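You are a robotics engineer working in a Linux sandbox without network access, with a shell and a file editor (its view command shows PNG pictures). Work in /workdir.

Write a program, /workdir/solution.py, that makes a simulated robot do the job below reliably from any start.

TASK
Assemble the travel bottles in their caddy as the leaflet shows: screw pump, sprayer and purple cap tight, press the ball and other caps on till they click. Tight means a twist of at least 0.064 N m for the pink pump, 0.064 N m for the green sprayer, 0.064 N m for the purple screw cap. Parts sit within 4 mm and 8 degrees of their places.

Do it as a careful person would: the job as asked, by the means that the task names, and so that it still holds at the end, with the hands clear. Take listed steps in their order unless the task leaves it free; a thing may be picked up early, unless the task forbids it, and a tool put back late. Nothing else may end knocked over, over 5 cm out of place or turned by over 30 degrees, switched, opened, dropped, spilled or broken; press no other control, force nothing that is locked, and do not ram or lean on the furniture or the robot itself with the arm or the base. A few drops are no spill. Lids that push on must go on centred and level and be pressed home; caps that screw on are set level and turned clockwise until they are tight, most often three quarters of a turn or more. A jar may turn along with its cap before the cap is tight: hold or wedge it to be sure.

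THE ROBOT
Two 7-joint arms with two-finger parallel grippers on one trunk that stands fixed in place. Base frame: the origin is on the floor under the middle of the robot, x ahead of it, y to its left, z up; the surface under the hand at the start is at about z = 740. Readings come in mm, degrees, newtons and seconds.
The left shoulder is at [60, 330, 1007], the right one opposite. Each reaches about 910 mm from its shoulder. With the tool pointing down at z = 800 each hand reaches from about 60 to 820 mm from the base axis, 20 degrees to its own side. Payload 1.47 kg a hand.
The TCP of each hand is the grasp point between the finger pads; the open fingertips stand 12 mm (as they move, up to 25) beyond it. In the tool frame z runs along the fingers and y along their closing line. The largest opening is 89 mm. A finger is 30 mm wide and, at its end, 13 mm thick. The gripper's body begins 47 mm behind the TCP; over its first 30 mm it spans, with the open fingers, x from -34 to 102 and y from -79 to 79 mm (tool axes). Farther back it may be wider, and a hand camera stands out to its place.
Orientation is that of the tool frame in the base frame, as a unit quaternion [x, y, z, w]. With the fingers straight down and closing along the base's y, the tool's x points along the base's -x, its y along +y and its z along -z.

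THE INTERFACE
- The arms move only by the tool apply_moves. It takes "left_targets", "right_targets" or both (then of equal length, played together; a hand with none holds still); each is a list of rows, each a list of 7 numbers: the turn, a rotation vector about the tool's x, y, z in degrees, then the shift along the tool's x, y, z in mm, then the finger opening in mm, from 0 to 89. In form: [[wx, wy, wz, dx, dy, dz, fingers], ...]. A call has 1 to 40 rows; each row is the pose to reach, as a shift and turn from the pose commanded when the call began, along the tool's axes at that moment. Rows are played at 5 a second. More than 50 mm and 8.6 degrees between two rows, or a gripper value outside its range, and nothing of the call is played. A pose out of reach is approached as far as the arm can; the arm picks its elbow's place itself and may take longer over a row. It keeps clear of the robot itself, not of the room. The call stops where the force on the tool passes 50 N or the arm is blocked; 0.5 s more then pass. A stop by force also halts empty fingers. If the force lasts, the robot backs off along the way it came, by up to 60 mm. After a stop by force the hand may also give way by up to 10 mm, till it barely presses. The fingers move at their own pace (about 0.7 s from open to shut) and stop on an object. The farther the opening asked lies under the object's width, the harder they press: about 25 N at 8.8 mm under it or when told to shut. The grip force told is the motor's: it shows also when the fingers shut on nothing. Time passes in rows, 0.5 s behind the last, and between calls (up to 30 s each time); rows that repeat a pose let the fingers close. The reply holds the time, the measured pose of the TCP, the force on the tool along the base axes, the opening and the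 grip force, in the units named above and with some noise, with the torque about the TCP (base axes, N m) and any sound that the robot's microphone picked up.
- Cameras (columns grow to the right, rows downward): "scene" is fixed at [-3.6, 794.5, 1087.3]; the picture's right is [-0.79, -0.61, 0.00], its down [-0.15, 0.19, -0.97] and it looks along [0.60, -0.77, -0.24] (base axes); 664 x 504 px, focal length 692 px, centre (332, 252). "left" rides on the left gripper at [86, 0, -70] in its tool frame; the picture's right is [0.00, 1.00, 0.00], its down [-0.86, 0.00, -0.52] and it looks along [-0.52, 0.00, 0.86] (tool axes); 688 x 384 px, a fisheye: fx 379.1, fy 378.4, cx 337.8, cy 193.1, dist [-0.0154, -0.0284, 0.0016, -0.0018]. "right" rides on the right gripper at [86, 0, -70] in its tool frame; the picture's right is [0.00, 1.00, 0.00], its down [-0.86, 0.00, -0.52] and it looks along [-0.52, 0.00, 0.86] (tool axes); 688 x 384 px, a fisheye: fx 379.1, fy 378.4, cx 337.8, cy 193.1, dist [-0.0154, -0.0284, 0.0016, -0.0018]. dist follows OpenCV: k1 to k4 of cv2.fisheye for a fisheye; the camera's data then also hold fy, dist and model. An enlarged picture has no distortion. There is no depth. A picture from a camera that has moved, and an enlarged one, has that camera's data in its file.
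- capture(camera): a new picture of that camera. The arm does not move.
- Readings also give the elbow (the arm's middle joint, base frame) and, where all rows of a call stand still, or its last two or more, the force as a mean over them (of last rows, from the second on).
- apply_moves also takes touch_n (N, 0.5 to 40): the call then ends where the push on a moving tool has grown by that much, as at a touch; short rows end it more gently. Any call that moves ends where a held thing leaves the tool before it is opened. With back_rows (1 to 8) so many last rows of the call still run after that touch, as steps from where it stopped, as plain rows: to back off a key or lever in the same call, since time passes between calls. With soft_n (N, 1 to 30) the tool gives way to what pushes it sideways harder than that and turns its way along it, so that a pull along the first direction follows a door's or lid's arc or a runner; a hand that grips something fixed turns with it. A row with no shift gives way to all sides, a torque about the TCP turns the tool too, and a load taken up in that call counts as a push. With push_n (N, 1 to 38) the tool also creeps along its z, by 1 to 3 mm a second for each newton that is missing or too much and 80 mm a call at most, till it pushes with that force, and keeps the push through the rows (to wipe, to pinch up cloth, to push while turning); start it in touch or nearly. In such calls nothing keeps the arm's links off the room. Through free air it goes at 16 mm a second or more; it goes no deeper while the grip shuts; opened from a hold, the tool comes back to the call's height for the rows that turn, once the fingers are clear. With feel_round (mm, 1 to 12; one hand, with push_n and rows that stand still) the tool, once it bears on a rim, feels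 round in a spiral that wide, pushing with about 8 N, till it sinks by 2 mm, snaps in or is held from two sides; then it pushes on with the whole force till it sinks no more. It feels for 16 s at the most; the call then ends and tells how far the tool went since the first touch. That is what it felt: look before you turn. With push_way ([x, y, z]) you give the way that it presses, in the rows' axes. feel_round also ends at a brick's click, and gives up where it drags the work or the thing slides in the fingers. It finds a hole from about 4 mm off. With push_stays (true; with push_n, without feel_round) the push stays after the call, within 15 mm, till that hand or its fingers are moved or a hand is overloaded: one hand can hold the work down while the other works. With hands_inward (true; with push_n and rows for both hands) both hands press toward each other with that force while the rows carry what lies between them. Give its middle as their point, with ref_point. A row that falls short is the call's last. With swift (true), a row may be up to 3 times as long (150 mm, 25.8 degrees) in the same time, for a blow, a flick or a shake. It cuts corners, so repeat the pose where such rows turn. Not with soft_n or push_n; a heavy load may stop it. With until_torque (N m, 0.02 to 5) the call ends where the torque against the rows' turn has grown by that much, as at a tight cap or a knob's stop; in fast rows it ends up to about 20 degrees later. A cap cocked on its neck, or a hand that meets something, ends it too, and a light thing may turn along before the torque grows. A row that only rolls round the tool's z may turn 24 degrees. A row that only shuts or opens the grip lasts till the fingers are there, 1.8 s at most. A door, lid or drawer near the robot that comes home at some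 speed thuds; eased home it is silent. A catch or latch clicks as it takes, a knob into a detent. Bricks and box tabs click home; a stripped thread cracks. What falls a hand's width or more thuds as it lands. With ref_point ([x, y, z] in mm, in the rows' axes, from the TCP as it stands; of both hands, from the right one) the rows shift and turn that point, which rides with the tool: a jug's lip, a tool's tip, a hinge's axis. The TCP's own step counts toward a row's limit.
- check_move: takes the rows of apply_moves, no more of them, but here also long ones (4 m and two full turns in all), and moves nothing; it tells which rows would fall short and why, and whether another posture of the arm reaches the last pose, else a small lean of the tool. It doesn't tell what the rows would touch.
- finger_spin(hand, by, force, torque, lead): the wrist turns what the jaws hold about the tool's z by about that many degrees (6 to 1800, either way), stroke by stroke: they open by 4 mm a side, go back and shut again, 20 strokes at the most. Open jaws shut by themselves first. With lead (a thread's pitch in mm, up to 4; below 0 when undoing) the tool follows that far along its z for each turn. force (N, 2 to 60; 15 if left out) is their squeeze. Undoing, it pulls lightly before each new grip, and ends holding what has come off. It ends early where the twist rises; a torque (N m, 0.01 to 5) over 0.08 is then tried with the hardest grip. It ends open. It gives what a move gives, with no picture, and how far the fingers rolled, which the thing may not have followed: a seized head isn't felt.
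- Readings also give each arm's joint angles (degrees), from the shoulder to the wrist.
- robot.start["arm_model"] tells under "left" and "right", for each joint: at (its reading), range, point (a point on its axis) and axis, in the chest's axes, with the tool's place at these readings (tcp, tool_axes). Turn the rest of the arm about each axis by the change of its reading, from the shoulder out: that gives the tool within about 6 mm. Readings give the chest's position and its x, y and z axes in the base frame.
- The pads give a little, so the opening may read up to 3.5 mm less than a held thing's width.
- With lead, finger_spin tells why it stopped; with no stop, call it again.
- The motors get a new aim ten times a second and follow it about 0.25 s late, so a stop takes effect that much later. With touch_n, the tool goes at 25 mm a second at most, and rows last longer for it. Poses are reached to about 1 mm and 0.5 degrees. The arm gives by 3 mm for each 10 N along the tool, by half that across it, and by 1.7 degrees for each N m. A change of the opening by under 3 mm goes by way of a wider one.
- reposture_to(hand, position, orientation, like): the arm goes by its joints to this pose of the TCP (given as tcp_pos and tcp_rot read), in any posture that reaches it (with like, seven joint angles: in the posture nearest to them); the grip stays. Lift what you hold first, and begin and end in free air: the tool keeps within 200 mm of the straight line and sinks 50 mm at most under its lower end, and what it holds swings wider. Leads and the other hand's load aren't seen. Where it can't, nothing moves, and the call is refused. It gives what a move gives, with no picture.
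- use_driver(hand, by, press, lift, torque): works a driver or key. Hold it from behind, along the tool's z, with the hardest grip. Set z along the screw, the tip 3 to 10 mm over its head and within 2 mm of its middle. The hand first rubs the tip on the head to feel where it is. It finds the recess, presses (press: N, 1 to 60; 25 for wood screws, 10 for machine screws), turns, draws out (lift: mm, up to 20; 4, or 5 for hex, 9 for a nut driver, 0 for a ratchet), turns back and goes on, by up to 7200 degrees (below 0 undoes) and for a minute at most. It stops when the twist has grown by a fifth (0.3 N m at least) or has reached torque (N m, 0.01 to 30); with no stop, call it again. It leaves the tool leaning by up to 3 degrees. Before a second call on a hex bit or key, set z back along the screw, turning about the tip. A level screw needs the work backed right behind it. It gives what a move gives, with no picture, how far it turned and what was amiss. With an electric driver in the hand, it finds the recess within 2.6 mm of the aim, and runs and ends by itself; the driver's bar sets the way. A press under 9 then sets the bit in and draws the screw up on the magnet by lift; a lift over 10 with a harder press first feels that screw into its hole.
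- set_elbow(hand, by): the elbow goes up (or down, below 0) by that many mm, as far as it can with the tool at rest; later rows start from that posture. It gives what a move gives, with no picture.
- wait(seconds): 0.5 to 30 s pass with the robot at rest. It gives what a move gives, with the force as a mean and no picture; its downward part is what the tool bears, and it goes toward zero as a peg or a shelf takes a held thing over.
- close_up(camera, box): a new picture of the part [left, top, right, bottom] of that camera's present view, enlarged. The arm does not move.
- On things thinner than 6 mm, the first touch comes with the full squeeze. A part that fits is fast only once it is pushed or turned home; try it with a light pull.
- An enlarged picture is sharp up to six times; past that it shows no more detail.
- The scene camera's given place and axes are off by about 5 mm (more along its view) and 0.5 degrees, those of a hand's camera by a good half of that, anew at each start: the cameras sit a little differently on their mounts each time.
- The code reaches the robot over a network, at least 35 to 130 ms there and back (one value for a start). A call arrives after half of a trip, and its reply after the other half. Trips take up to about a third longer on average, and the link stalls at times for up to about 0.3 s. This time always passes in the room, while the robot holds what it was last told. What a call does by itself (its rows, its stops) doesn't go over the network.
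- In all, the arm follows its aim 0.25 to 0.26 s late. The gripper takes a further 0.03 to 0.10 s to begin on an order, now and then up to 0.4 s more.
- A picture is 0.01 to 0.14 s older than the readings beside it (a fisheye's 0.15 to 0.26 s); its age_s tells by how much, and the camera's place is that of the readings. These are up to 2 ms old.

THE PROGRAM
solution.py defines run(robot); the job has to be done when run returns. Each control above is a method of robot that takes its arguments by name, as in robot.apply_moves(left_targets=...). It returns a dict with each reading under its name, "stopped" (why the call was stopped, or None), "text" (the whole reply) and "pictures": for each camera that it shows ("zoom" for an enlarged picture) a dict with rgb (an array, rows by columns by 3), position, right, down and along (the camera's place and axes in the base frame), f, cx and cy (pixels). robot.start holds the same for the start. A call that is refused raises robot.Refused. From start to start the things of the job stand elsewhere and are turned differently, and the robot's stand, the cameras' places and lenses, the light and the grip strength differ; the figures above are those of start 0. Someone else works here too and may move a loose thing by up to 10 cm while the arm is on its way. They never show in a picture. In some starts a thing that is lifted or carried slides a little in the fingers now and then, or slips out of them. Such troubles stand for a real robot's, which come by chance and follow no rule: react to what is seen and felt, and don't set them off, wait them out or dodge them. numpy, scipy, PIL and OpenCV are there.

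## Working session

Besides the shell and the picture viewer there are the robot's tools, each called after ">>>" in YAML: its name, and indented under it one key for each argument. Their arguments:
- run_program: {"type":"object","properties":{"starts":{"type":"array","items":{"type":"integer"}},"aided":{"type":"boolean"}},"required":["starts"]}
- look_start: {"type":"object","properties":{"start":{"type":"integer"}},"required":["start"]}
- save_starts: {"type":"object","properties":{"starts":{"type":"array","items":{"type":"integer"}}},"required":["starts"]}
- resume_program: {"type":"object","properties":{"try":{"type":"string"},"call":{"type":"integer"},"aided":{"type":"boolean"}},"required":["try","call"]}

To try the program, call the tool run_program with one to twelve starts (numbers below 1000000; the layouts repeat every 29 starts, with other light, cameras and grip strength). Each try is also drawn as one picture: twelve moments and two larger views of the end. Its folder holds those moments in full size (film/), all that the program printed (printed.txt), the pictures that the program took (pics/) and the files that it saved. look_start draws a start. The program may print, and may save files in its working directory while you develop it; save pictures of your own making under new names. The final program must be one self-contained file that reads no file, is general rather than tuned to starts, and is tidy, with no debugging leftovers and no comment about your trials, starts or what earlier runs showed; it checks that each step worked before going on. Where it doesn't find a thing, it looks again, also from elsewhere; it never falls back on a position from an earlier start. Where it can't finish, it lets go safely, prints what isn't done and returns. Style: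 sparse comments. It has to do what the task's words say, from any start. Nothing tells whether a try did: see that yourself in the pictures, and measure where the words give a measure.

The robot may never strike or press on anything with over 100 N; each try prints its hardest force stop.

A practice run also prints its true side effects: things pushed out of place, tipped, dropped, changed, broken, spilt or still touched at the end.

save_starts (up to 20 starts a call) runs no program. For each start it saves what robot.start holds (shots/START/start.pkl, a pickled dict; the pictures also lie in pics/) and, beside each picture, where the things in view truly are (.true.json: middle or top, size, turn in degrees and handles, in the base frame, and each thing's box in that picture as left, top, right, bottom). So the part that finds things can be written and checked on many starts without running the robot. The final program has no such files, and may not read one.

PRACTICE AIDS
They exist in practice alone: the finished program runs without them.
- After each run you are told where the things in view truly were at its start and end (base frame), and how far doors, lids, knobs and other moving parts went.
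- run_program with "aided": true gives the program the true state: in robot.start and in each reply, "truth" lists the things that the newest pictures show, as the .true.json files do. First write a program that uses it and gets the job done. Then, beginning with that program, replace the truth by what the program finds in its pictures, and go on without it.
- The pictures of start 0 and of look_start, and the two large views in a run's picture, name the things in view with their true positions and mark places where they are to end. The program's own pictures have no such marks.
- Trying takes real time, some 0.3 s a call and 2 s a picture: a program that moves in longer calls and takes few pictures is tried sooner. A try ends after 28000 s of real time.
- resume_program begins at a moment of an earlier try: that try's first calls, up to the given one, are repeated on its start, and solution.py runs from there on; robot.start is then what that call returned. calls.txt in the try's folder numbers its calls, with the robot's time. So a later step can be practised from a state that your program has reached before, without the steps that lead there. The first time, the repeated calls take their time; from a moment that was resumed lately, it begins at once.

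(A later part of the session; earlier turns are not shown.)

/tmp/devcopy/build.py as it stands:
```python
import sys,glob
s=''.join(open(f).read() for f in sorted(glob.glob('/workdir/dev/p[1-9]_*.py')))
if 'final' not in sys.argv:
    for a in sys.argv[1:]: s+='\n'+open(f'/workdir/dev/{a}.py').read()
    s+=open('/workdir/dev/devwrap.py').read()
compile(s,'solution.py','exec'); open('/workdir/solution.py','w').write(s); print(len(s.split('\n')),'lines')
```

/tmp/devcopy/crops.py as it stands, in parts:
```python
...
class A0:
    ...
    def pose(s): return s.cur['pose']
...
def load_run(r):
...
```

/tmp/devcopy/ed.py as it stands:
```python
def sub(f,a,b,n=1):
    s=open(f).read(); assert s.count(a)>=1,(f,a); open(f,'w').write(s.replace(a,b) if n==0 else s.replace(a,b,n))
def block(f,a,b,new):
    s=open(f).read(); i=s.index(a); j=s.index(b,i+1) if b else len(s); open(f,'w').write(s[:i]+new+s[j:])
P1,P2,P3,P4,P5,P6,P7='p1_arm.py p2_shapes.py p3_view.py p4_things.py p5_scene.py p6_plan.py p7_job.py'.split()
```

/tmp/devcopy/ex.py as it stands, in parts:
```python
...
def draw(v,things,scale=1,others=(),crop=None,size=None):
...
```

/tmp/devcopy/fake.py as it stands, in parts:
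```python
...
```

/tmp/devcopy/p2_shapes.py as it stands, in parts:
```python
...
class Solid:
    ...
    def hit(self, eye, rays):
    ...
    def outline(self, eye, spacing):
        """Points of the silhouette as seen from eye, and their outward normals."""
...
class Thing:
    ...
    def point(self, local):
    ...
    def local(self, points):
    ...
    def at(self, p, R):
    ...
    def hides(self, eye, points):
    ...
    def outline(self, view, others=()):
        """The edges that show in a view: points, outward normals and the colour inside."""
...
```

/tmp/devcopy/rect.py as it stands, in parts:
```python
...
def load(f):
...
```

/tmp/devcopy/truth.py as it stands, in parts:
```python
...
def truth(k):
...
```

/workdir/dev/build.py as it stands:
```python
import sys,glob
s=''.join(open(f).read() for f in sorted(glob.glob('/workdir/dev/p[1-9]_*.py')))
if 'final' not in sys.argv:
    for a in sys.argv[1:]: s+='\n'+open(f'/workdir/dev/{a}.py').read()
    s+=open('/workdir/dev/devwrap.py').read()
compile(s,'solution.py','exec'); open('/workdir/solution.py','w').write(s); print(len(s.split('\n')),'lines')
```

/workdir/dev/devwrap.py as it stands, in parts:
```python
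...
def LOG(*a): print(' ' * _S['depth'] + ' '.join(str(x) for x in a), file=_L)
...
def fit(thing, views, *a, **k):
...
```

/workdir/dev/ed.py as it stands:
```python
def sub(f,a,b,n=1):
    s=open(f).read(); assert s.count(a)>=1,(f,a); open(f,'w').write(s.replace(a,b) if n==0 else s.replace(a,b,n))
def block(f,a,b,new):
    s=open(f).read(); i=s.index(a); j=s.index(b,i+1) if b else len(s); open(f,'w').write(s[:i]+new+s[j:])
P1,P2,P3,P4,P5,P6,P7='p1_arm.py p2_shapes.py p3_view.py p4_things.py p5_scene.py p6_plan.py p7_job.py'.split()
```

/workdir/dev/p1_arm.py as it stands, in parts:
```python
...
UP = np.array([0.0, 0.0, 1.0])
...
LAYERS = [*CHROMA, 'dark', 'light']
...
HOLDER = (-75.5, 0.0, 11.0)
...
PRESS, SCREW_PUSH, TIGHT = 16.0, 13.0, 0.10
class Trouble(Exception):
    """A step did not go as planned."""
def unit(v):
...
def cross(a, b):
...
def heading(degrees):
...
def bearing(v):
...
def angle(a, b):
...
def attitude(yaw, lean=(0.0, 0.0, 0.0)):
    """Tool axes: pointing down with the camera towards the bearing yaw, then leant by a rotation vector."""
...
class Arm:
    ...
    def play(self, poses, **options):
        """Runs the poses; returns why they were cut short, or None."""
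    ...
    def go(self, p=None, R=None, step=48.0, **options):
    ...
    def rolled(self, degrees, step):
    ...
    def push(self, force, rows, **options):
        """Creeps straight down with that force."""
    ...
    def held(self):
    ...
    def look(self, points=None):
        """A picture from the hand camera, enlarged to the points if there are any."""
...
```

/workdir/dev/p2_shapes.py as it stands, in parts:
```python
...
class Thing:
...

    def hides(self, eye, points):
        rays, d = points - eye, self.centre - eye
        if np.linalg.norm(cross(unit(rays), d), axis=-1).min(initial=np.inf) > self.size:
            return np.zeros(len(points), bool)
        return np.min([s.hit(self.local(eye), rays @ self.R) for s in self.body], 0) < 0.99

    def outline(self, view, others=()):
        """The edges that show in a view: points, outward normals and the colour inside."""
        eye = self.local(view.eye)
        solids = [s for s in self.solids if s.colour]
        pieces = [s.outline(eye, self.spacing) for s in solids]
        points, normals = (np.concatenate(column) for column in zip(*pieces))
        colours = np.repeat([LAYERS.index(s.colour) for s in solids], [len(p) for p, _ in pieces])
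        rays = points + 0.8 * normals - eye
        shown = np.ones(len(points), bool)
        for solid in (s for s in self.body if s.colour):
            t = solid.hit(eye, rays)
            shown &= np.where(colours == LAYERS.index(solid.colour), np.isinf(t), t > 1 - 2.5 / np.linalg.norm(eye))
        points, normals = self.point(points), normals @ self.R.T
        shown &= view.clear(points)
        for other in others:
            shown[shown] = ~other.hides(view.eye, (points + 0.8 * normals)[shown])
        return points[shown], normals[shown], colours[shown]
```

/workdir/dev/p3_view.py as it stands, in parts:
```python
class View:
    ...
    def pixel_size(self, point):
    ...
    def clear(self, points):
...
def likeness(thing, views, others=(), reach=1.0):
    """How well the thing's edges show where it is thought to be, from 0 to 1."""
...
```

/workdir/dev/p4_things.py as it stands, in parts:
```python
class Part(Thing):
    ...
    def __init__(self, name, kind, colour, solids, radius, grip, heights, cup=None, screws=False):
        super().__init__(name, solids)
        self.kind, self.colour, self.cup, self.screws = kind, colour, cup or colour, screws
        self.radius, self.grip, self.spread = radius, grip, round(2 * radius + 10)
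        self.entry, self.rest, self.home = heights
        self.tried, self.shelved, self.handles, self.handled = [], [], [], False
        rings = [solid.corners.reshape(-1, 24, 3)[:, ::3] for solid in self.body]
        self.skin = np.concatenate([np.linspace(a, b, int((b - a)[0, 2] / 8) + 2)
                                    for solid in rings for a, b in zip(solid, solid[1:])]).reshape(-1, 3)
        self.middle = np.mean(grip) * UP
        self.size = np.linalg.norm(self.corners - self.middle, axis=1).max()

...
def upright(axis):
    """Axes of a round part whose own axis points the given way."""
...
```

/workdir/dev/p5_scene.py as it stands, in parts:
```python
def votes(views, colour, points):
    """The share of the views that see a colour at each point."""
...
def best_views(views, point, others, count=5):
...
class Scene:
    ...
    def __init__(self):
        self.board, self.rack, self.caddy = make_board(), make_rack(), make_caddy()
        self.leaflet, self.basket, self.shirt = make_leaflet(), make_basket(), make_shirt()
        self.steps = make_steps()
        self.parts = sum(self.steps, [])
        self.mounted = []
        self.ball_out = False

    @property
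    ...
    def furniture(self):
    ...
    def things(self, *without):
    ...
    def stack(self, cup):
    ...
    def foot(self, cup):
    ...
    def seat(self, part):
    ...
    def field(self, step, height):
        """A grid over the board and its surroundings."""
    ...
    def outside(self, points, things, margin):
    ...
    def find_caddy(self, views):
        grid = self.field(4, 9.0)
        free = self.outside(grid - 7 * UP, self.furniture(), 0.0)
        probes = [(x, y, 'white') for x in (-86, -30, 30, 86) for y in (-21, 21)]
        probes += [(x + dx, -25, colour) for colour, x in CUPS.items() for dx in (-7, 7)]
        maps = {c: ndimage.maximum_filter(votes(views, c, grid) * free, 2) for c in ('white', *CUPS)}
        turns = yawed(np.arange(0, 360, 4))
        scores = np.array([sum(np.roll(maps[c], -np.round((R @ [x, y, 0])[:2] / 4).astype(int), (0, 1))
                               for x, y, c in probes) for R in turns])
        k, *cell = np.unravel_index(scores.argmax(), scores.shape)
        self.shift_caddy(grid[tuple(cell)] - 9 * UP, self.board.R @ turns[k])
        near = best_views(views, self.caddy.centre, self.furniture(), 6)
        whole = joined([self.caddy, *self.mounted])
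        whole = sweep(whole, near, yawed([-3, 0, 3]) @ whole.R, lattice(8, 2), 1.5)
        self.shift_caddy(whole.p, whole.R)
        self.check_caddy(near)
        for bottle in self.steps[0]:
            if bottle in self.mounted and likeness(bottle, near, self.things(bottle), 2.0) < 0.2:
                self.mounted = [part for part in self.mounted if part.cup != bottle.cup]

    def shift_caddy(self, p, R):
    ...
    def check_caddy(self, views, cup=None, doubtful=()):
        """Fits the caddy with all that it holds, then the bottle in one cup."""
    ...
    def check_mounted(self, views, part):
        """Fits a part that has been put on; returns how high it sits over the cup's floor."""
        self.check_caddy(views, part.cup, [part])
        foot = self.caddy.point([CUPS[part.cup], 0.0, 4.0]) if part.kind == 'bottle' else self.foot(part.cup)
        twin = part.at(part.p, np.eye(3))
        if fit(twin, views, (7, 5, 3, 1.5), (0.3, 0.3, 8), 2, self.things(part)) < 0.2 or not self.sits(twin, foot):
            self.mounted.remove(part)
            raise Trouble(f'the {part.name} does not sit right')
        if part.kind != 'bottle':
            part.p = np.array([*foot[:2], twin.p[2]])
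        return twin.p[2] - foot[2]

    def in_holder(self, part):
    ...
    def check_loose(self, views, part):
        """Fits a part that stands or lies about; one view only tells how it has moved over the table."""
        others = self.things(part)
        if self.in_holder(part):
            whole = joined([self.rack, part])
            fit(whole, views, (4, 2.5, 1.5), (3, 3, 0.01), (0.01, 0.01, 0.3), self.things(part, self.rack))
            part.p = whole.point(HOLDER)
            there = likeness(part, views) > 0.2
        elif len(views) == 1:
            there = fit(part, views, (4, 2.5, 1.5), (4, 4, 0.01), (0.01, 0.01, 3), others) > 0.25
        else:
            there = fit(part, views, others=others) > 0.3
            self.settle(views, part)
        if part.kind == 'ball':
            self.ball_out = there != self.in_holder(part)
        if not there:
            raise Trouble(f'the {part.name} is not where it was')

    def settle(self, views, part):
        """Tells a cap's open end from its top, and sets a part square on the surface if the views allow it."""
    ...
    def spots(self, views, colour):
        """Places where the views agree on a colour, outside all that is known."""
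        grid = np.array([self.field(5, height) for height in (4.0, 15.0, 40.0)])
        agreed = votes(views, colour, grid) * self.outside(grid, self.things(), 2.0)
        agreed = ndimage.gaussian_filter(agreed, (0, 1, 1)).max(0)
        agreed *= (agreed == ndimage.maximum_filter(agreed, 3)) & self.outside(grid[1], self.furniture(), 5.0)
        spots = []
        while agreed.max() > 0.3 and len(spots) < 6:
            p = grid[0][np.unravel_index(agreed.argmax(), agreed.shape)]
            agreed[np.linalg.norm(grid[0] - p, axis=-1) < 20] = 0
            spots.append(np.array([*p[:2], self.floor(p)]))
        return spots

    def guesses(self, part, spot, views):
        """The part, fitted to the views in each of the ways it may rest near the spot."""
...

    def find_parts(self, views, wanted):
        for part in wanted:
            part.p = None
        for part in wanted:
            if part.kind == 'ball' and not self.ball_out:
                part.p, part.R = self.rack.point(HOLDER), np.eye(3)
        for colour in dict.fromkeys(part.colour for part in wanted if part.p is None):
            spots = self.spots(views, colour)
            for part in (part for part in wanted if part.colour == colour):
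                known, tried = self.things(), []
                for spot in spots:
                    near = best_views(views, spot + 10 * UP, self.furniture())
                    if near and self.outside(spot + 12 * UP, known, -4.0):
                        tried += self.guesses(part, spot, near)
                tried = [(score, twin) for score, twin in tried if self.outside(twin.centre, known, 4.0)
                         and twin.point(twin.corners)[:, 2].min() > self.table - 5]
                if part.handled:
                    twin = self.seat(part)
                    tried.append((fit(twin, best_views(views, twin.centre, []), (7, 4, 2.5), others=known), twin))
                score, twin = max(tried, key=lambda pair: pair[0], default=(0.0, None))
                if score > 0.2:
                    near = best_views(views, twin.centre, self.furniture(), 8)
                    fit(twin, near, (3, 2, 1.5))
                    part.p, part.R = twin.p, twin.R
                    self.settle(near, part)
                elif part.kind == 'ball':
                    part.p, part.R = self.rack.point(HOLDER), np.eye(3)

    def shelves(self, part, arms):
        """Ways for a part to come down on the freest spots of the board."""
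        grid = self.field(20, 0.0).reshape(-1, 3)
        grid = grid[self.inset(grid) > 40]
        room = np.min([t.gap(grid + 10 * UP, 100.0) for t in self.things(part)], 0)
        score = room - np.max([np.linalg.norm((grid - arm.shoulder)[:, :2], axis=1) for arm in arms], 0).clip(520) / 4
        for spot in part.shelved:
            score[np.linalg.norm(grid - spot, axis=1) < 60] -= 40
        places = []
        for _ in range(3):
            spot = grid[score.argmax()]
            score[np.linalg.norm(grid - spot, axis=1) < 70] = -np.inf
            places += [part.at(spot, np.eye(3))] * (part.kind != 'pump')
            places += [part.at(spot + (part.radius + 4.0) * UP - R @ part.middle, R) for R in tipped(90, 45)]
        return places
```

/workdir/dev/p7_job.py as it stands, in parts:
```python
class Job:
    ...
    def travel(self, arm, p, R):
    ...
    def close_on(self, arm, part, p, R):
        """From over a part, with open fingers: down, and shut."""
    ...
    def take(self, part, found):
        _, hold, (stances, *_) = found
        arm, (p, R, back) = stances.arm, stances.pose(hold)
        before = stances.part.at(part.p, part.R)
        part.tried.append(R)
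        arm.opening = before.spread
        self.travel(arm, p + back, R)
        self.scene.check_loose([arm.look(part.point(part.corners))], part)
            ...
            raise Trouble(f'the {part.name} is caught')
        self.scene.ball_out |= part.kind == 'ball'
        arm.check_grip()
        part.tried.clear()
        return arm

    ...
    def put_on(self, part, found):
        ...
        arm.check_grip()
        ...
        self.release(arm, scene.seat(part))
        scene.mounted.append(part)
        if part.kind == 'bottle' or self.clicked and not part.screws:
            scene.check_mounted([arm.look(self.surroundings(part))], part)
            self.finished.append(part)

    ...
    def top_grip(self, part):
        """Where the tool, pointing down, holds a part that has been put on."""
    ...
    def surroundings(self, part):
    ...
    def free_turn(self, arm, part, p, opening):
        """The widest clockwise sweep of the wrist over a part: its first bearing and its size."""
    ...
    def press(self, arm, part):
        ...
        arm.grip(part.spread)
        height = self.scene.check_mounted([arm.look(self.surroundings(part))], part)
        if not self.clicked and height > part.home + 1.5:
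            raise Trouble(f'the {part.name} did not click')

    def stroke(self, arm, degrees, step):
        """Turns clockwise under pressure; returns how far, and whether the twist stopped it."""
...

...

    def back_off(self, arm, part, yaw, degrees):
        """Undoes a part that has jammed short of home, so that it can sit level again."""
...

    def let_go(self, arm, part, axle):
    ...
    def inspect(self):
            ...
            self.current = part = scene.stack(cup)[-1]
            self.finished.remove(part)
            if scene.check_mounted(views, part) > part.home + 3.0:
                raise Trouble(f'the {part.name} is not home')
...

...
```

View /workdir/dev/v.png

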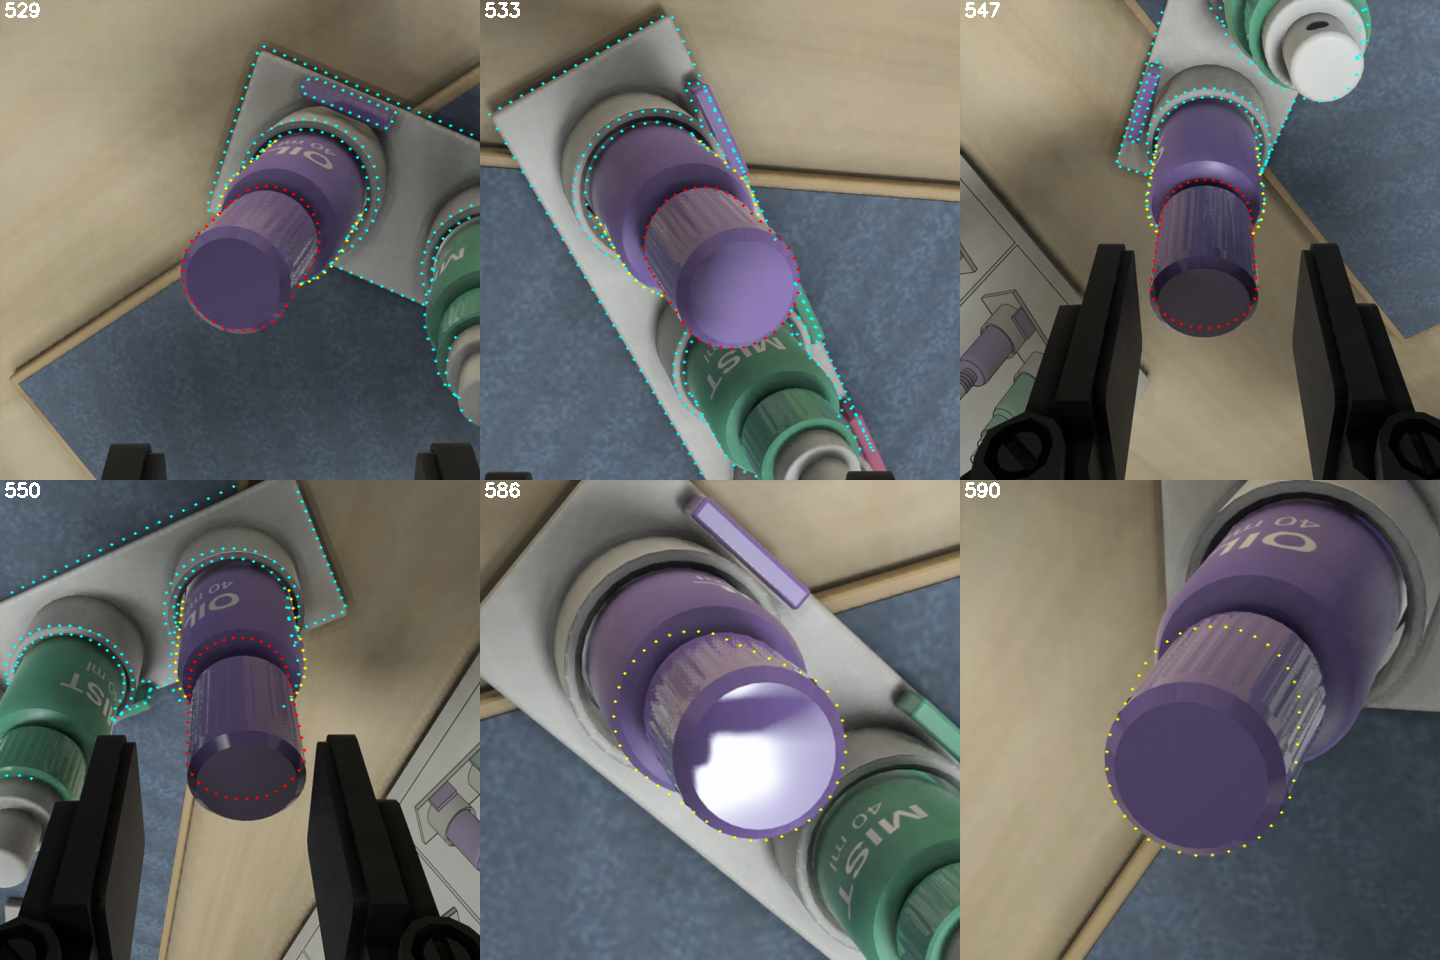

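```bash
cd /workdir/dev; cat crops.py | head -40; cat refind.py | head -40
```

```text
exec(open('/workdir/dev/ex.py').read())
import show
class A0:
    def __init__(s,side,m): s.side=side; s.mount,s.cast=m; s.cur=None
    def pose(s): return s.cur['pose']
    def reading(s,n): return s.cur['width']
def load_run(r):
    m=show.meta(show.rundir(r)); arms={s:A0(s,m['mounts'][s]) for s in('left','right')}; V=[]
    for d in m['views']:
        a=arms[d['side']]; a.cur=d; pic=dict(d['pic']); pic['rgb']=cv2.imread(d['file'])[...,::-1].copy(); v=View(a,pic); v.n=d['n']; v.truth=d['truth']; V.append(v)
    sc=Scene()
    for t in [sc.board,sc.leaflet,sc.basket,sc.shirt,sc.rack,sc.caddy,*sc.parts]:
        if t.name in m['things']: t.p,t.R=m['things'][t.name]
    return sc,V
if __name__=='__main__':
    ims=[]
    for a in sys.argv[1:]:
        r,name=a.split(':'); sc,V=load_run(r); name=name.replace('_',' '); c=np.array(truth(int(r.split('start')[-1]))[TN.get(name,name)]['centre'])
        vs=sorted([v for v in V[2:] if v.clear(c[None])[0]],key=lambda v:v.pixel_size(c))[:4]
        for v in vs: ims.append(draw(v,[t for t in sc.things() if t.name in(name,'leaflet','shirt','basket')],3,crop=(c,90),size=340))
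        ims+=[ims[-1]*0]*(4-len(vs))
    cat('/workdir/dev/v.png',ims,4,1)
from crops import *
def refind(r,verbose=True):
    sc,V=load_run(r); V=V[:10]
    g=sc.guesses
    def gg(part,spot,views):
        f=g(part,spot,views)
        if verbose and part.name in sys.argv[2].replace('_',' '): print(part.name,spot,[(round(float(s),2),t.centre.round(),round(angle(t.axis,UP))) for s,t in f])
        return f
    sc.guesses=gg
    sc.find_parts(V,sc.parts)
    return sc,V
if __name__=='__main__': refind(sys.argv[1])
```

```bash
cd /workdir/dev; cat ex.py; cat > t_ball.py <<'E'
from crops import *
sc,V=load_run('027_start215')
S=[v for v in V if 478<=v.n<=500]; print([v.n for v in S])
ball=sc.steps[2][0]; ball.p=None
for q in sc.steps[3]+sc.steps[4]: q.p=None
c=np.array([576,69,758.])
grid=np.array([sc.field(5,h) for h in (4.,15.,40.)])
ag=votes(S,'white',grid); out=sc.outside(grid,sc.things(),2.)
print([s.round() for s in sc.spots(S,'white')])
ims=[cv2.resize(cv2.cvtColor((a*o*255).astype(np.uint8),cv2.COLOR_GRAY2BGR),None,fx=3,fy=3,interpolation=0) for a,o in zip(ag,out)]
k=np.unravel_index(np.linalg.norm(grid[0]-c,axis=-1).argmin(),grid[0].shape[:2]); print(k,ag[:,k[0]-1:k[0]+2,k[1]-1:k[1]+2].round(2))
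for v in sorted([v for v in S if v.clear(c[None])[0]],key=lambda v:v.pixel_size(c))[:3]: ims.append(draw(v,[],3,crop=(c,60),size=330))
cat('v.png',ims,3,1)
E
python3 t_ball.py
```

```text
import sys,time,glob
for f in sorted(glob.glob('/workdir/dev/p[1-9]_*.py')): exec(compile(open(f).read(),f,'exec'))
exec(open('/workdir/dev/fake.py').read())
np.set_printoptions(precision=2,suppress=True,linewidth=200)
def draw(v,things,scale=1,others=(),crop=None,size=None):
    im=cv2.resize(v.rgb[...,::-1],None,fx=scale,fy=scale,interpolation=cv2.INTER_CUBIC)
    for t in things:
        P,N,C=t.outline(v,others)
        for u in v.project(P): cv2.circle(im,tuple((((u+.5)*scale-.5)*16).astype(int).tolist()),14,(0,0,255) if 'pink' not in t.name else (0,255,255),-1,cv2.LINE_AA,4)
    if crop is not None:
        c=((v.project(crop[0])+.5)*scale); h=int(crop[1]/v.pixel_size(crop[0])*scale)
        im=cv2.getRectSubPix(im,(2*h,2*h),(float(c[0]),float(c[1])))
        if size: im=cv2.resize(im,(size,size),interpolation=cv2.INTER_AREA if 2*h>size else cv2.INTER_CUBIC)
    return im
def prep(run):
    V,arms=views(View,run); T={}
    for v in V: T.update(v.truth)
    S=[v for v in V if v.tag in('survey','start')]
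    for a in arms.values(): a.cast=colour_cast([v for v in S if v.arm is a])
    b=T['blue felt board']; board=make_board().at([*b['centre'][:2],748],turn([0,0,b['yaw']]))
    calibrate(list(arms.values()),S,board)
    for v in V: v.place()
    return V,S,arms,T,board
TN={'pink bottle':'pink travel bottle','green bottle':'green travel bottle','purple bottle':'purple travel bottle','roller ball':'white roller ball','green cap':'green bottle cap','pink cap':'pink bottle cap','caddy':'white bottle caddy','rack':'wooden pump rack','board':'blue felt board'}
def mid(t): return t.point((t.corners.min(0)+t.corners.max(0))/2) if t.name!='roller ball' else t.point([0,0,10.5])
def from_truth(part,T,views):
    t=T[TN.get(part.name,part.name)]; m=(part.corners.min(0)+part.corners.max(0))/2; best=None
    for s in((1,-1) if t['tilt']>5 else (1,)):
        a=np.cos(np.radians(t['tilt']))*UP+np.sin(np.radians(t['tilt']))*heading(np.array(t['yaw']+90.*s)); R=upright(a)
        q=part.at(np.array(t['centre'])-R@m,R); sc=fit(q,views)
        if best is None or sc>best[0]: best=sc,q
    return best
[478, 480, 483, 485, 488, 490, 493, 495, 498, 500]
[array([602., -45., 747.]), array([782.,  15., 739.]), array([627., -45., 747.]), array([746., 270., 739.]), array([756., 195., 739.]), array([766., 125., 739.])]
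(np.int64(83), np.int64(61)) [[[0.41 0.83 0.51]
  [0.75 0.94 0.94]
  [0.46 0.89 0.66]]

 [[0.78 0.94 0.75]
  [0.94 0.92 0.94]
  [0.85 0.94 0.9 ]]

 [[0.   0.12 0.12]
  [0.   0.   0.01]
  [0.   0.11 0.12]]]
```

View /workdir/dev/v.png

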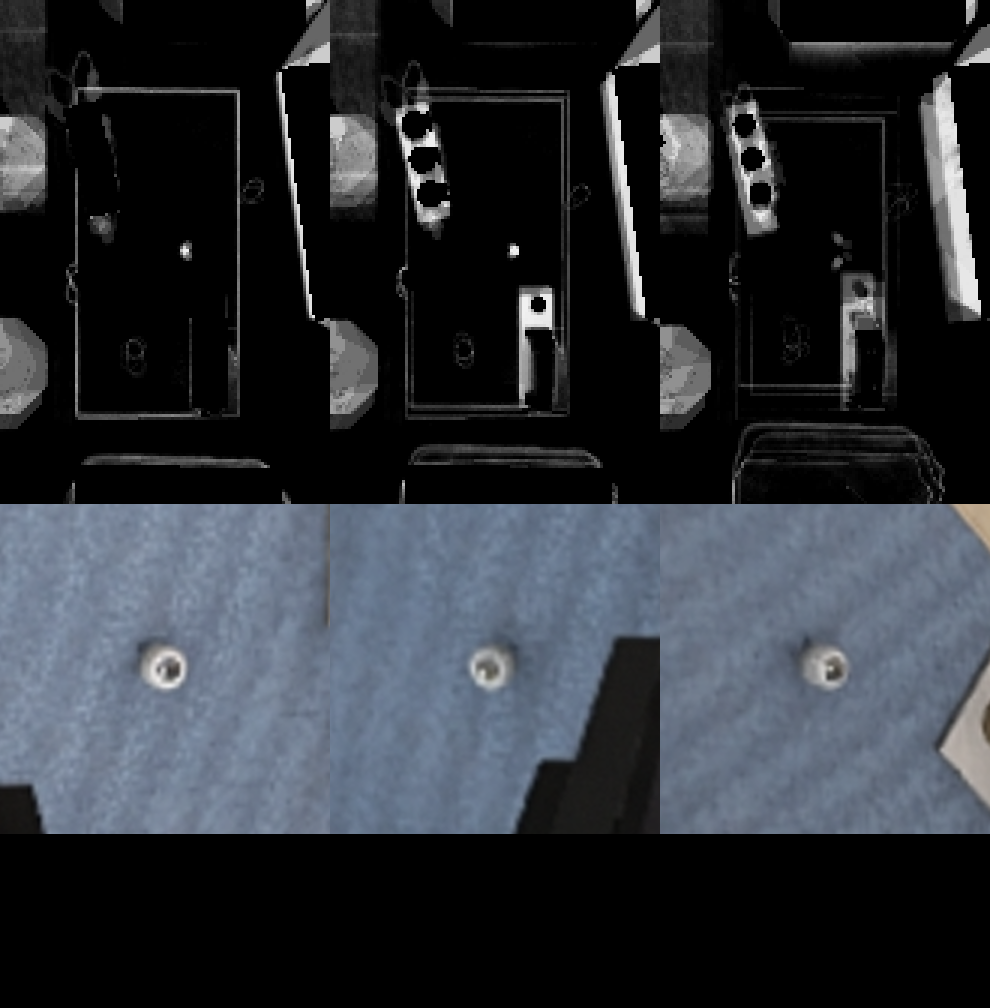

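```bash
cd /workdir/dev; python3 - <<'E'
from ed import *
# edges against a thing of the same colour do not count
block(P2,"    def hides(self","    def outline(self, view",'''    def hides(self, eye, points, colours=None):
        """Which points it stands before, or behind in their own colour."""
        rays, d = points - eye, self.centre - eye
        if np.linalg.norm(cross(unit(rays), d), axis=-1).min(initial=np.inf) > self.size:
            return np.zeros(len(points), bool)
        merged = [s.colour in LAYERS and colours == LAYERS.index(s.colour) for s in self.body]
        return np.any([s.hit(self.local(eye), rays @ self.R) < np.where(m, np.inf, 0.99) for s, m in zip(self.body, merged)], 0)

''')
sub(P2,"(points + 0.8 * normals)[shown])","(points + 0.8 * normals)[shown], colours[shown])")
sub(P4,"self.tried, self.shelved, self.handles, self.handled = [], [], [], False","self.tried, self.shelved, self.missed, self.handles = [], [], [], []\n        self.handled = self.engaged = False")
sub(P5,"        self.ball_out = False\n","")
sub(P5,"""        if part.kind == 'ball':
            self.ball_out = there != self.in_holder(part)
        if not there:
""","""        if not there:
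            part.missed.append(expected)
""")
sub(P5,"""        others = self.things(part)
        if self.in_holder(part):""","""        others, expected = self.things(part), part.centre
        if self.in_holder(part):""")
sub(P7,"        self.scene.ball_out |= part.kind == 'ball'\n","")
sub(P7,"        part.tried.clear()\n","        part.tried, part.missed = [], []\n")
sub(P5,"""        for bottle in self.steps[0]:
            if bottle in self.mounted and likeness(bottle, near, self.things(bottle), 2.0) < 0.2:
                self.mounted = [part for part in self.mounted if part.cup != bottle.cup]
""","""        for bottle in self.steps[0]:
            if self.stack(bottle.cup) == [bottle] and likeness(bottle, near, self.things(bottle), 2.0) < 0.2:
                self.mounted.remove(bottle)
""")
sub(P5,"""            self.mounted.remove(part)
            raise Trouble(f'the {part.name} does not sit right')""","""            if not part.engaged:
                self.mounted.remove(part)
            raise Trouble(f'the {part.name} does not sit right')""")
sub(P5,"""        grid = np.array([self.field(5, height) for height in (4.0, 15.0, 40.0)])
        agreed = votes(views, colour, grid) * self.outside(grid, self.things(), 2.0)
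""","""        grid = np.array([self.field(5, height) for height in ((2.0, 10.0) if colour == 'white' else (4.0, 15.0, 40.0))])
        agreed = votes(views, colour, grid) * self.outside(grid, self.things(), 2.0)
        if colour == 'white':  # much else is white: only a small blob counts
            agreed *= self.outside(grid[0], self.things(), 3.0)
            agreed -= ndimage.percentile_filter(agreed, 75, (1, 9, 9))
""")
block(P5,"    def find_parts(self","    def shelves(self",'''    def find_parts(self, views, wanted):
        for part in wanted:
            part.p = None
        for colour in dict.fromkeys(part.colour for part in wanted):
            spots = self.spots(views, colour)
            for part in (part for part in wanted if part.colour == colour):
                self.find_part(views, part, spots)

    def find_part(self, views, part, spots):
        """Takes the best fit near one of the spots; a place where a close look found nothing counts for less."""
        known, tried = self.things(), []
        for spot in spots if part.kind != 'ball' or part.handled or part.missed else ():
            near = best_views(views, spot + 10 * UP, self.furniture())
            if near and self.outside(spot + 12 * UP, known, -4.0):
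                tried += self.guesses(part, spot, near)
        tried = [(score, twin) for score, twin in tried if self.outside(twin.centre, known, 4.0)
                 and twin.point(twin.corners)[:, 2].min() > self.table - 5]
        if part.handled:
            twin = self.seat(part)
            tried.append((fit(twin, best_views(views, twin.centre, []), (7, 4, 2.5), others=known), twin))
        if part.kind == 'ball':
            tried.append((0.3, part.at(self.rack.point(HOLDER), np.eye(3))))
        tried = [(score * 0.6 ** sum(np.linalg.norm(twin.centre - p) < 12 for p in part.missed), twin)
                 for score, twin in tried if score > 0.2]
        if tried:
            twin = max(tried, key=lambda pair: pair[0])[1]
            part.p, part.R = twin.p, twin.R
            if not self.in_holder(part):
                near = best_views(views, part.centre, self.furniture(), 8)
                fit(part, near, (3, 2, 1.5), others=[*self.mounted])
                self.settle(near, part)

''')
sub(P7,"""        scene.mounted.append(part)
        if part.kind == 'bottle' or self.clicked and not part.screws:""","""        scene.mounted.append(part)
        part.engaged = self.clicked and part.kind != 'bottle' and not part.screws
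        if part.kind == 'bottle' or part.engaged:""")
sub(P7,"""        height = self.scene.check_mounted([arm.look(self.surroundings(part))], part)
        if not self.clicked and height""","""        part.engaged |= self.clicked
        height = self.scene.check_mounted([arm.look(self.surroundings(part))], part)
        if not part.engaged and height""")
block(P7,"    def stroke(self","    def back_off(",'''    def stroke(self, arm, part, degrees, step):
        """Turns clockwise under pressure; returns how far, and whether the twist stopped it."""
        arm.push(SCREW_PUSH, 5)
        p, R = arm.pose()
        cut = arm.play(arm.rolled(degrees, step), push_n=SCREW_PUSH, until_torque=TIGHT)
        turned = (bearing(R[:, 0]) - bearing(arm.pose()[1][:, 0]) + 20.0) % 360.0 - 20.0
        sunk = np.clip(p[2] - arm.pose()[0][2], 0.0, abs(turned) / 90.0)
        part.p, part.engaged = part.p - sunk * UP, part.engaged or sunk > 0.8
        return turned, bool(cut) and 'torque' in cut

    def screw(self, arm, part):
        """Screws a part on till the twist stops a quick stroke and then a slow one."""
        yaw, size = self.free_turn(arm, part, self.top_grip(part), part.spread)
        self.travel(arm, self.top_grip(part) + 45.0 * UP, attitude(yaw))
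        stopped = tight = False
        for _ in range(10):
            self.close_on(arm, part, self.top_grip(part), attitude(yaw))
            axle, used = arm.pose()[0], 0.0
            while used < size - 30.0 and not tight:
                turned, cut = self.stroke(arm, part, *((30.0, 3.0) if stopped else (size - used, 15.0)))
                used, stopped, tight = used + max(turned, 5.0), cut, cut and stopped
            self.let_go(arm, part, axle)
            views = [arm.look(self.surroundings(part))]
            arm.go(R=attitude(yaw - (size if used < size / 2 else 0.0) / 2))
            self.scene.check_caddy([*views, arm.look(self.surroundings(part))], part.cup, [part])
            if tight and part.p[2] > self.scene.foot(part.cup)[2] + part.home + 3.5:
                self.back_off(arm, part, yaw - size, size)
                raise Trouble(f'the {part.name} has jammed')
            if tight:
                arm.go(arm.aim_p + 20.0 * UP)
                return
            arm.go(R=attitude(yaw))
        raise Trouble(f'the {part.name} does not get tight')

''')
sub(P7,"""            self.finished.remove(part)
            if scene""","""            self.finished.remove(part)
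            if scene""")
E
python3 build.py; cat > t_ball.py <<'E'
from crops import *
for run,a,b,names in (('027_start215',478,500,2),('027_start215',519,542,2),('027_start220',633,655,2)):
    sc,V=load_run(run); S=[v for v in V if a<=v.n<=b]
    ball=sc.steps[2][0]; ball.handled=True; sc.mounted=sc.steps[0][:2]+sc.steps[1]
    print([s.round() for s in (setattr(ball,'p',None) or sc.spots(S,'white'))])
    t=time.time(); sc.find_parts(S,[ball]); print(ball.centre,ball.axis,S[-1].truth['white roller ball']['centre'],time.time()-t)
sc,V=load_run('027_start220'); M={v.n:v for v in V}
cap=sc.steps[3][0]; bot=sc.steps[0][2]; bot.p,bot.R=np.array([677.,179.5,751.4]),np.eye(3); sc.steps[2][0].p=None
for vs in ((586,590),(547,550),(529,533),(596,600)):
    cap.p,cap.R=np.array([677.9,184.1,819.2]),upright(UP+0.2*heading(np.array(-95.)))
    print(vs,fit(cap,[M[n] for n in vs],others=sc.things(cap)),cap.p,angle(cap.axis,UP))
E
python3 t_ball.py
```

```text
1965 lines
[array([576.,  70., 747.]), array([751., 240., 739.]), array([756., 200., 739.]), array([761., 165., 739.]), array([746., 275., 739.]), array([731., 350., 739.])]
[576.76  69.42 758.42] [0. 0. 1.] [576.0, 69.0, 758.0] 1.934394121170044
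[array([576.,  70., 747.]), array([771.,  55., 739.]), array([771.,  85., 739.]), array([777.,  15., 739.]), array([761., 125., 739.]), array([761., 165., 739.])]
[576.56  69.49 758.44] [0. 0. 1.] [576.0, 69.0, 758.0] 1.2955257892608643
[array([750.,  10., 739.]), array([770., 130., 739.]), array([765., 100., 739.]), array([755.,  40., 739.]), array([760.,  70., 739.]), array([785., 215., 739.])]
[621.19 -25.1  769.96] [0. 0. 1.] [456.0, 11.0, 765.0] 1.1686129570007324
(586, 590) 0.6451843819528256 [676.15 181.52 820.06] 6.301896198044195
(547, 550) 0.2510859799069854 [678.93 182.93 822.13] 2.5277147294772733
(529, 533) 0.5673965214538232 [672.89 179.87 820.87] 4.614435478882852
(596, 600) 0.606652664818934 [676.9  181.8  819.73] 6.6489482345156885
```

```bash
cd /workdir/dev; cat > x_drop.py <<'E'
# practice only: opens the fingers once at a random moment of some carries, to exercise the recovery
_call = Job.call
_D = {}
def _dcall(self, name, **k):
    if 'rng' not in _D:
        _D['rng'] = np.random.default_rng(int(abs(self.robot.start['left_tcp_pos'][0]) * 10) + SEED)
        _D['when'] = {p.name: _D['rng'].uniform(0, 45) for p in self.scene.parts if _D['rng'].random() < CHANCE[p.kind]}
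    arm = next((a for a in self.arms if a.part and a.opening == 0 and a.side + '_targets' in k), None)
    if name == 'apply_moves' and arm and arm.part.name in _D['when'] and 'push_n' not in k:
        rows = k[arm.side + '_targets']; left = _D['when'][arm.part.name]
        if left >= len(rows): _D['when'][arm.part.name] -= len(rows)
        else:
            del _D['when'][arm.part.name]; n = int(left)
            rows = rows[:n] + [r[:6] + [float(arm.load.spread)] for r in (rows + rows[-1:] * 2)[n:n + 2]]
            _call(self, name, **{**k, arm.side + '_targets': rows})
            reply = _call(self, name, **{arm.side + '_targets': [[0.] * 7]})
            c = arm.held().centre; print('DROP', _S['n'], arm.part.name, c.round(), 'local', self.scene.board.local(c).round()); LOG('DROP', arm.part.name, c)
            reply['stopped'] = 'dropped'
            return reply
    return _call(self, name, **k)
Job.call = _dcall
SEED = 1; CHANCE = dict(bottle=.5, pump=.5, ball=1., cap=.6)
E
python3 build.py x_drop
```

```text
1988 lines
```

>>> run_program:
  starts: [222,223,226,230]
  aided: true

```text
start 222: the program ran to its end; ended at 1645 s after 1229 calls; force stops 0; side effects: none; picture: runs/028_start222/film.png
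truly, at the start (base frame, mm): white bottle caddy middle [388.0, -122.0, 762.0], turned 104.0 degrees; pink travel bottle middle [331.0, 46.0, 786.0], turned -125.0 degrees; green travel bottle middle [303.0, 137.0, 786.0], turned -171.0 degrees; purple travel bottle middle [506.0, 149.0, 786.0], turned 80.0 degrees; pink pump middle [596.0, -257.0, 754.0], turned 26.0 degrees; pink bottle cap middle [429.0, -325.0, 762.0], turned 153.0 degrees; green sprayer middle [550.0, 46.0, 761.0], turned 167.0 degrees; green bottle cap middle [567.0, -77.0, 761.0], turned 151.0 degrees; white roller ball middle [524.0, -133.0, 769.0], turned -89.0 degrees; purple screw cap middle [253.0, -95.0, 755.0], turned -117.0 degrees; blue felt board middle [437.0, -50.0, 744.0], turned -89.0 degrees; wooden pump rack middle [526.0, -209.0, 780.0], turned -89.0 degrees; travel bottle leaflet middle [742.0, -58.0, 873.0], turned -93.0 degrees; folded lilac t-shirt middle [469.0, -534.0, 769.0], turned -89.0 degrees; lilac t-shirt middle [547.0, 448.0, 788.0]; folded lilac t-shirt middle [486.0, -529.0, 749.0], turned -91.0 degrees
truly, at the end (base frame, mm): white bottle caddy middle [399.0, -115.0, 762.0], turned 105.0 degrees; pink travel bottle middle [414.0, -173.0, 790.0], turned 168.0 degrees; green travel bottle middle [399.0, -115.0, 790.0], turned 157.0 degrees; purple travel bottle middle [384.0, -57.0, 790.0], turned 46.0 degrees; pink pump middle [414.0, -173.0, 810.0], turned 121.0 degrees; pink bottle cap middle [414.0, -173.0, 847.0], turned -155.0 degrees; green sprayer middle [399.0, -115.0, 809.0], turned 13.0 degrees; green bottle cap middle [399.0, -115.0, 846.0], turned 135.0 degrees; purple screw cap middle [384.0, -57.0, 832.0], turned -135.0 degrees; lilac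 t-shirt middle [547.0, 448.0, 788.0]; white washing basket middle [525.0, 440.0, 785.0], turned -180.0 degrees; folded lilac t-shirt middle [469.0, -534.0, 769.0], turned -89.0 degrees; folded lilac t-shirt middle [486.0, -529.0, 749.0], turned -91.0 degrees
DROP 68 pink bottle [ 472. -139.  829.] local [91. 33. 81.]
TROUBLE 68 the right arm was stopped on its way (dropped)
Setback: the right arm was stopped on its way (dropped).
DROP 338 green sprayer [464. -67. 819.] local [18. 27. 71.]
TROUBLE 338 the right arm was stopped on its way (dropped)
Setback: the right arm was stopped on its way (dropped).
DROP 408 pink pump [412.  91. 858.] local [-141.  -22.  111.]
TROUBLE 408 the right arm was stopped on its way (dropped)
Setback: the right arm was stopped on its way (dropped).
DROP 757 roller ball [462. -62. 867.] local [ 13.  25. 119.]
TROUBLE 757 the right arm was stopped on its way (dropped)
Setback: the right arm was stopped on its way (dropped).
TROUBLE 860 the purple screw cap is not where it was
Setback: the purple screw cap is not where it was.
DROP 936 purple screw cap [380. -60. 871.] local [  9. -57. 124.]
TROUBLE 937 the purple screw cap met something on its way down
Setback: the purple screw cap met something on its way down.
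DROP 1133 pink cap [ 429. -327.  792.] local [277. -14.  45.]
TROUBLE 1133 the pink cap has slipped
Setback: the pink cap has slipped.
All parts are in place and fast.
finished 9 calls 1229 sim 1645.0 cpu 302

start 223: the program ran to its end; ended at 1436 s after 1036 calls; force stops 0; side effects: none; picture: runs/028_start223/film.png
truly, at the start (base frame, mm): white bottle caddy middle [481.0, 168.0, 762.0], turned -6.0 degrees; pink travel bottle middle [568.0, 258.0, 786.0], turned 46.0 degrees; green travel bottle middle [429.0, 420.0, 778.0], turned 14.0 degrees; purple travel bottle middle [371.0, 249.0, 778.0], turned 127.0 degrees; pink pump middle [454.0, -18.0, 761.0], turned -80.0 degrees; pink bottle cap middle [408.0, -3.0, 762.0], turned 45.0 degrees; green sprayer middle [728.0, 240.0, 754.0], turned 150.0 degrees; green bottle cap middle [524.0, -91.0, 761.0], turned -147.0 degrees; white roller ball middle [620.0, 25.0, 769.0], turned -90.0 degrees; purple screw cap middle [574.0, 90.0, 763.0], turned 162.0 degrees; blue felt board middle [535.0, 110.0, 744.0], turned -90.0 degrees; wooden pump rack middle [620.0, -50.0, 780.0], turned -90.0 degrees; white washing basket middle [625.0, 590.0, 785.0], turned -180.0 degrees; lilac t-shirt middle [647.0, 598.0, 788.0]
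truly, at the end (base frame, mm): white bottle caddy middle [485.0, 164.0, 762.0], turned -7.0 degrees; pink travel bottle middle [425.0, 172.0, 790.0], turned 17.0 degrees; green travel bottle middle [484.0, 164.0, 790.0], turned -23.0 degrees; purple travel bottle middle [545.0, 156.0, 790.0], turned 126.0 degrees; pink pump middle [425.0, 172.0, 810.0], turned -120.0 degrees; pink bottle cap middle [409.0, -3.0, 762.0], turned 45.0 degrees; green sprayer middle [484.0, 164.0, 809.0], turned -162.0 degrees; green bottle cap middle [525.0, -91.0, 761.0], turned -147.0 degrees; white roller ball middle [545.0, 156.0, 832.0], turned -33.0 degrees; purple screw cap middle [575.0, 90.0, 763.0], turned 162.0 degrees; white washing basket middle [625.0, 590.0, 785.0], turned -180.0 degrees; lilac t-shirt middle [647.0, 598.0, 788.0]
TROUBLE 65 the left arm was stopped on its way (stopped in row 10 (left hand): the held thing left the tool; the commanded pose is now the measured one)
Setback: the left arm was stopped on its way (stopped in row 10 (left hand): the held thing left the tool; the commanded pose is now the measured one).
DROP 188 purple bottle [541. 160. 812.] local [-50.   6.  64.]
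TROUBLE 193 the purple bottle did not go in
Setback: the purple bottle did not go in.
DROP 502 green sprayer [685. 189. 813.] local [-79. 150.  65.]
TROUBLE 502 the left arm was stopped on its way (dropped)
Setback: the left arm was stopped on its way (dropped).
DROP 718 roller ball [621. 105. 813.] local [ 6. 86. 65.]
TROUBLE 718 the left arm was stopped on its way (dropped)
Setback: the left arm was stopped on its way (dropped).
TROUBLE 758 the roller ball is not where it was
Setback: the roller ball is not where it was.
TROUBLE 831 the roller ball does not sit right
Setback: the roller ball does not sit right.
TROUBLE 879 the roller ball does not sit right
Setback: the roller ball does not sit right.
TROUBLE 928 the roller ball does not sit right
Setback: the roller ball does not sit right.
TROUBLE 979 the roller ball does not sit right
Setback: the roller ball does not sit right.
TROUBLE 1029 the roller ball does not sit right
Setback: the roller ball does not sit right.
Not done: roller ball, purple screw cap, green cap, pink cap.
finished 5 calls 1036 sim 1436.1 cpu 270

start 226: the program ran to its end; ended at 1664 s after 1020 calls; force stops 0; side effects: none; picture: runs/028_start226/film.png
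truly, at the start (base frame, mm): white bottle caddy middle [307.0, 226.0, 762.0], turned -18.0 degrees; pink travel bottle middle [501.0, 274.0, 786.0], turned -134.0 degrees; green travel bottle middle [588.0, 98.0, 757.0], turned 97.0 degrees; purple travel bottle middle [493.0, 160.0, 786.0], turned 73.0 degrees; pink pump middle [430.0, 142.0, 761.0], turned 32.0 degrees; pink bottle cap middle [297.0, -75.0, 762.0], turned -13.0 degrees; green sprayer middle [309.0, 51.0, 761.0], turned -132.0 degrees; green bottle cap middle [433.0, 84.0, 761.0], turned -12.0 degrees; white roller ball middle [483.0, 25.0, 769.0], turned -88.0 degrees; purple screw cap middle [368.0, -98.0, 763.0], turned 63.0 degrees; wooden pump rack middle [486.0, -51.0, 780.0], turned -88.0 degrees; travel bottle leaflet middle [724.0, 92.0, 873.0], turned -92.0 degrees; blue felt board middle [394.0, 106.0, 744.0], turned -88.0 degrees
truly, at the end (base frame, mm): white bottle caddy middle [328.0, 230.0, 762.0], turned -20.0 degrees; pink travel bottle middle [271.0, 251.0, 790.0], turned -126.0 degrees; green travel bottle middle [327.0, 230.0, 790.0], turned -83.0 degrees; purple travel bottle middle [384.0, 208.0, 790.0], turned 73.0 degrees; pink pump middle [271.0, 251.0, 810.0], turned -89.0 degrees; pink bottle cap middle [297.0, -75.0, 762.0], turned -13.0 degrees; green sprayer middle [327.0, 230.0, 809.0], turned -106.0 degrees; green bottle cap middle [434.0, 84.0, 761.0], turned -12.0 degrees; white roller ball middle [409.0, -36.0, 756.0], turned -68.0 degrees; purple screw cap middle [368.0, -98.0, 763.0], turned 63.0 degrees; lilac t-shirt middle [497.0, 598.0, 788.0]; white washing basket middle [475.0, 590.0, 785.0], turned -180.0 degrees; folded lilac t-shirt middle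 [419.0, -384.0, 769.0], turned -89.0 degrees; folded lilac t-shirt middle [436.0, -379.0, 749.0], turned -91.0 degrees
DROP 78 pink bottle [502. 274. 811.] local [-164.  115.   63.]
TROUBLE 78 the pink bottle has slipped
Setback: the pink bottle has slipped.
DROP 236 green bottle [555.  92. 818.] local [ 21. 160.  70.]
TROUBLE 236 the right arm was stopped on its way (dropped)
Setback: the right arm was stopped on its way (dropped).
DROP 380 pink pump [353. 125. 789.] local [-20. -40.  42.]
TROUBLE 380 the left arm was stopped on its way (dropped)
Setback: the left arm was stopped on its way (dropped).
DROP 543 green sprayer [333.  56. 783.] local [ 48. -63.  35.]
TROUBLE 543 the left arm was stopped on its way (dropped)
Setback: the left arm was stopped on its way (dropped).
DROP 720 roller ball [473.  72. 812.] local [38. 77. 64.]
TROUBLE 720 the left arm was stopped on its way (dropped)
Setback: the left arm was stopped on its way (dropped).
TROUBLE 768 no way to bring the roller ball to its place
Setback: no way to bring the roller ball to its place.
TROUBLE 817 no way to bring the roller ball to its place
Setback: no way to bring the roller ball to its place.
TROUBLE 866 no way to bring the roller ball to its place
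Setback: no way to bring the roller ball to its place.
TROUBLE 915 no way to bring the roller ball to its place
Setback: no way to bring the roller ball to its place.
TROUBLE 964 no way to bring the roller ball to its place
Setback: no way to bring the roller ball to its place.
TROUBLE 1013 no way to bring the roller ball to its place
Setback: no way to bring the roller ball to its place.
Not done: roller ball, purple screw cap, green cap, pink cap.
finished 5 calls 1020 sim 1663.6 cpu 547

start 230: the program ran to its end; ended at 894 s after 684 calls; force stops 0; side effects: none; picture: runs/028_start230/film.png
truly, at the start (base frame, mm): white bottle caddy middle [344.0, 134.0, 762.0], turned -18.0 degrees; pink travel bottle middle [507.0, 151.0, 786.0], turned 79.0 degrees; green travel bottle middle [456.0, 314.0, 786.0], turned 142.0 degrees; purple travel bottle middle [419.0, 245.0, 786.0], turned 147.0 degrees; pink pump middle [390.0, -93.0, 761.0], turned -125.0 degrees; pink bottle cap middle [268.0, 52.0, 762.0], turned 95.0 degrees; green sprayer middle [524.0, -230.0, 758.0], turned 83.0 degrees; green bottle cap middle [561.0, 110.0, 753.0], turned -95.0 degrees; white roller ball middle [476.0, -19.0, 769.0], turned -93.0 degrees; purple screw cap middle [304.0, -16.0, 763.0], turned -166.0 degrees; wooden pump rack middle [473.0, -94.0, 780.0], turned -93.0 degrees; blue felt board middle [396.0, 71.0, 744.0], turned -93.0 degrees; travel bottle leaflet middle [721.0, -19.0, 873.0], turned -85.0 degrees; folded lilac t-shirt middle [419.0, -434.0, 769.0], turned -89.0 degrees; lilac t-shirt middle [497.0, 548.0, 788.0]; folded lilac t-shirt middle [436.0, -429.0, 749.0], turned -91.0 degrees
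truly, at the end (base frame, mm): white bottle caddy middle [349.0, 131.0, 762.0], turned -18.0 degrees; pink travel bottle middle [292.0, 150.0, 790.0], turned 90.0 degrees; green travel bottle middle [349.0, 132.0, 790.0], turned 104.0 degrees; purple travel bottle middle [406.0, 112.0, 790.0], turned 128.0 degrees; pink pump middle [292.0, 150.0, 810.0], turned -147.0 degrees; pink bottle cap middle [268.0, 52.0, 762.0], turned 95.0 degrees; green sprayer middle [349.0, 132.0, 809.0], turned 129.0 degrees; green bottle cap middle [561.0, 110.0, 753.0], turned -95.0 degrees; white roller ball middle [603.0, 61.0, 748.0], turned -45.0 degrees; purple screw cap middle [305.0, -16.0, 763.0], turned -166.0 degrees; lilac t-shirt middle [497.0, 548.0, 788.0]; white washing basket middle [475.0, 540.0, 785.0], turned -180.0 degrees; folded lilac t-shirt middle [419.0, -434.0, 769.0], turned -89.0 degrees; folded lilac t-shirt middle [436.0, -429.0, 749.0], turned -91.0 degrees
TROUBLE 463 the roller ball cannot be put in place as it is held
Setback: the roller ball cannot be put in place as it is held.
DROP 469 roller ball [440. -36. 841.] local [103.  50.  94.]
TROUBLE 469 the left arm was stopped on its way (dropped)
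Setback: the left arm was stopped on its way (dropped).
TROUBLE 510 the roller ball is not where it was
Setback: the roller ball is not where it was.
TROUBLE 551 the roller ball is not where it was
Setback: the roller ball is not where it was.
TROUBLE 594 the roller ball is not where it was
Setback: the roller ball is not where it was.
TROUBLE 636 the roller ball is not where it was
Setback: the roller ball is not where it was.
TROUBLE 677 the roller ball is not where it was
Setback: the roller ball is not where it was.
Not done: roller ball, purple screw cap, green cap, pink cap.
finished 5 calls 684 sim 894.3 cpu 153
```

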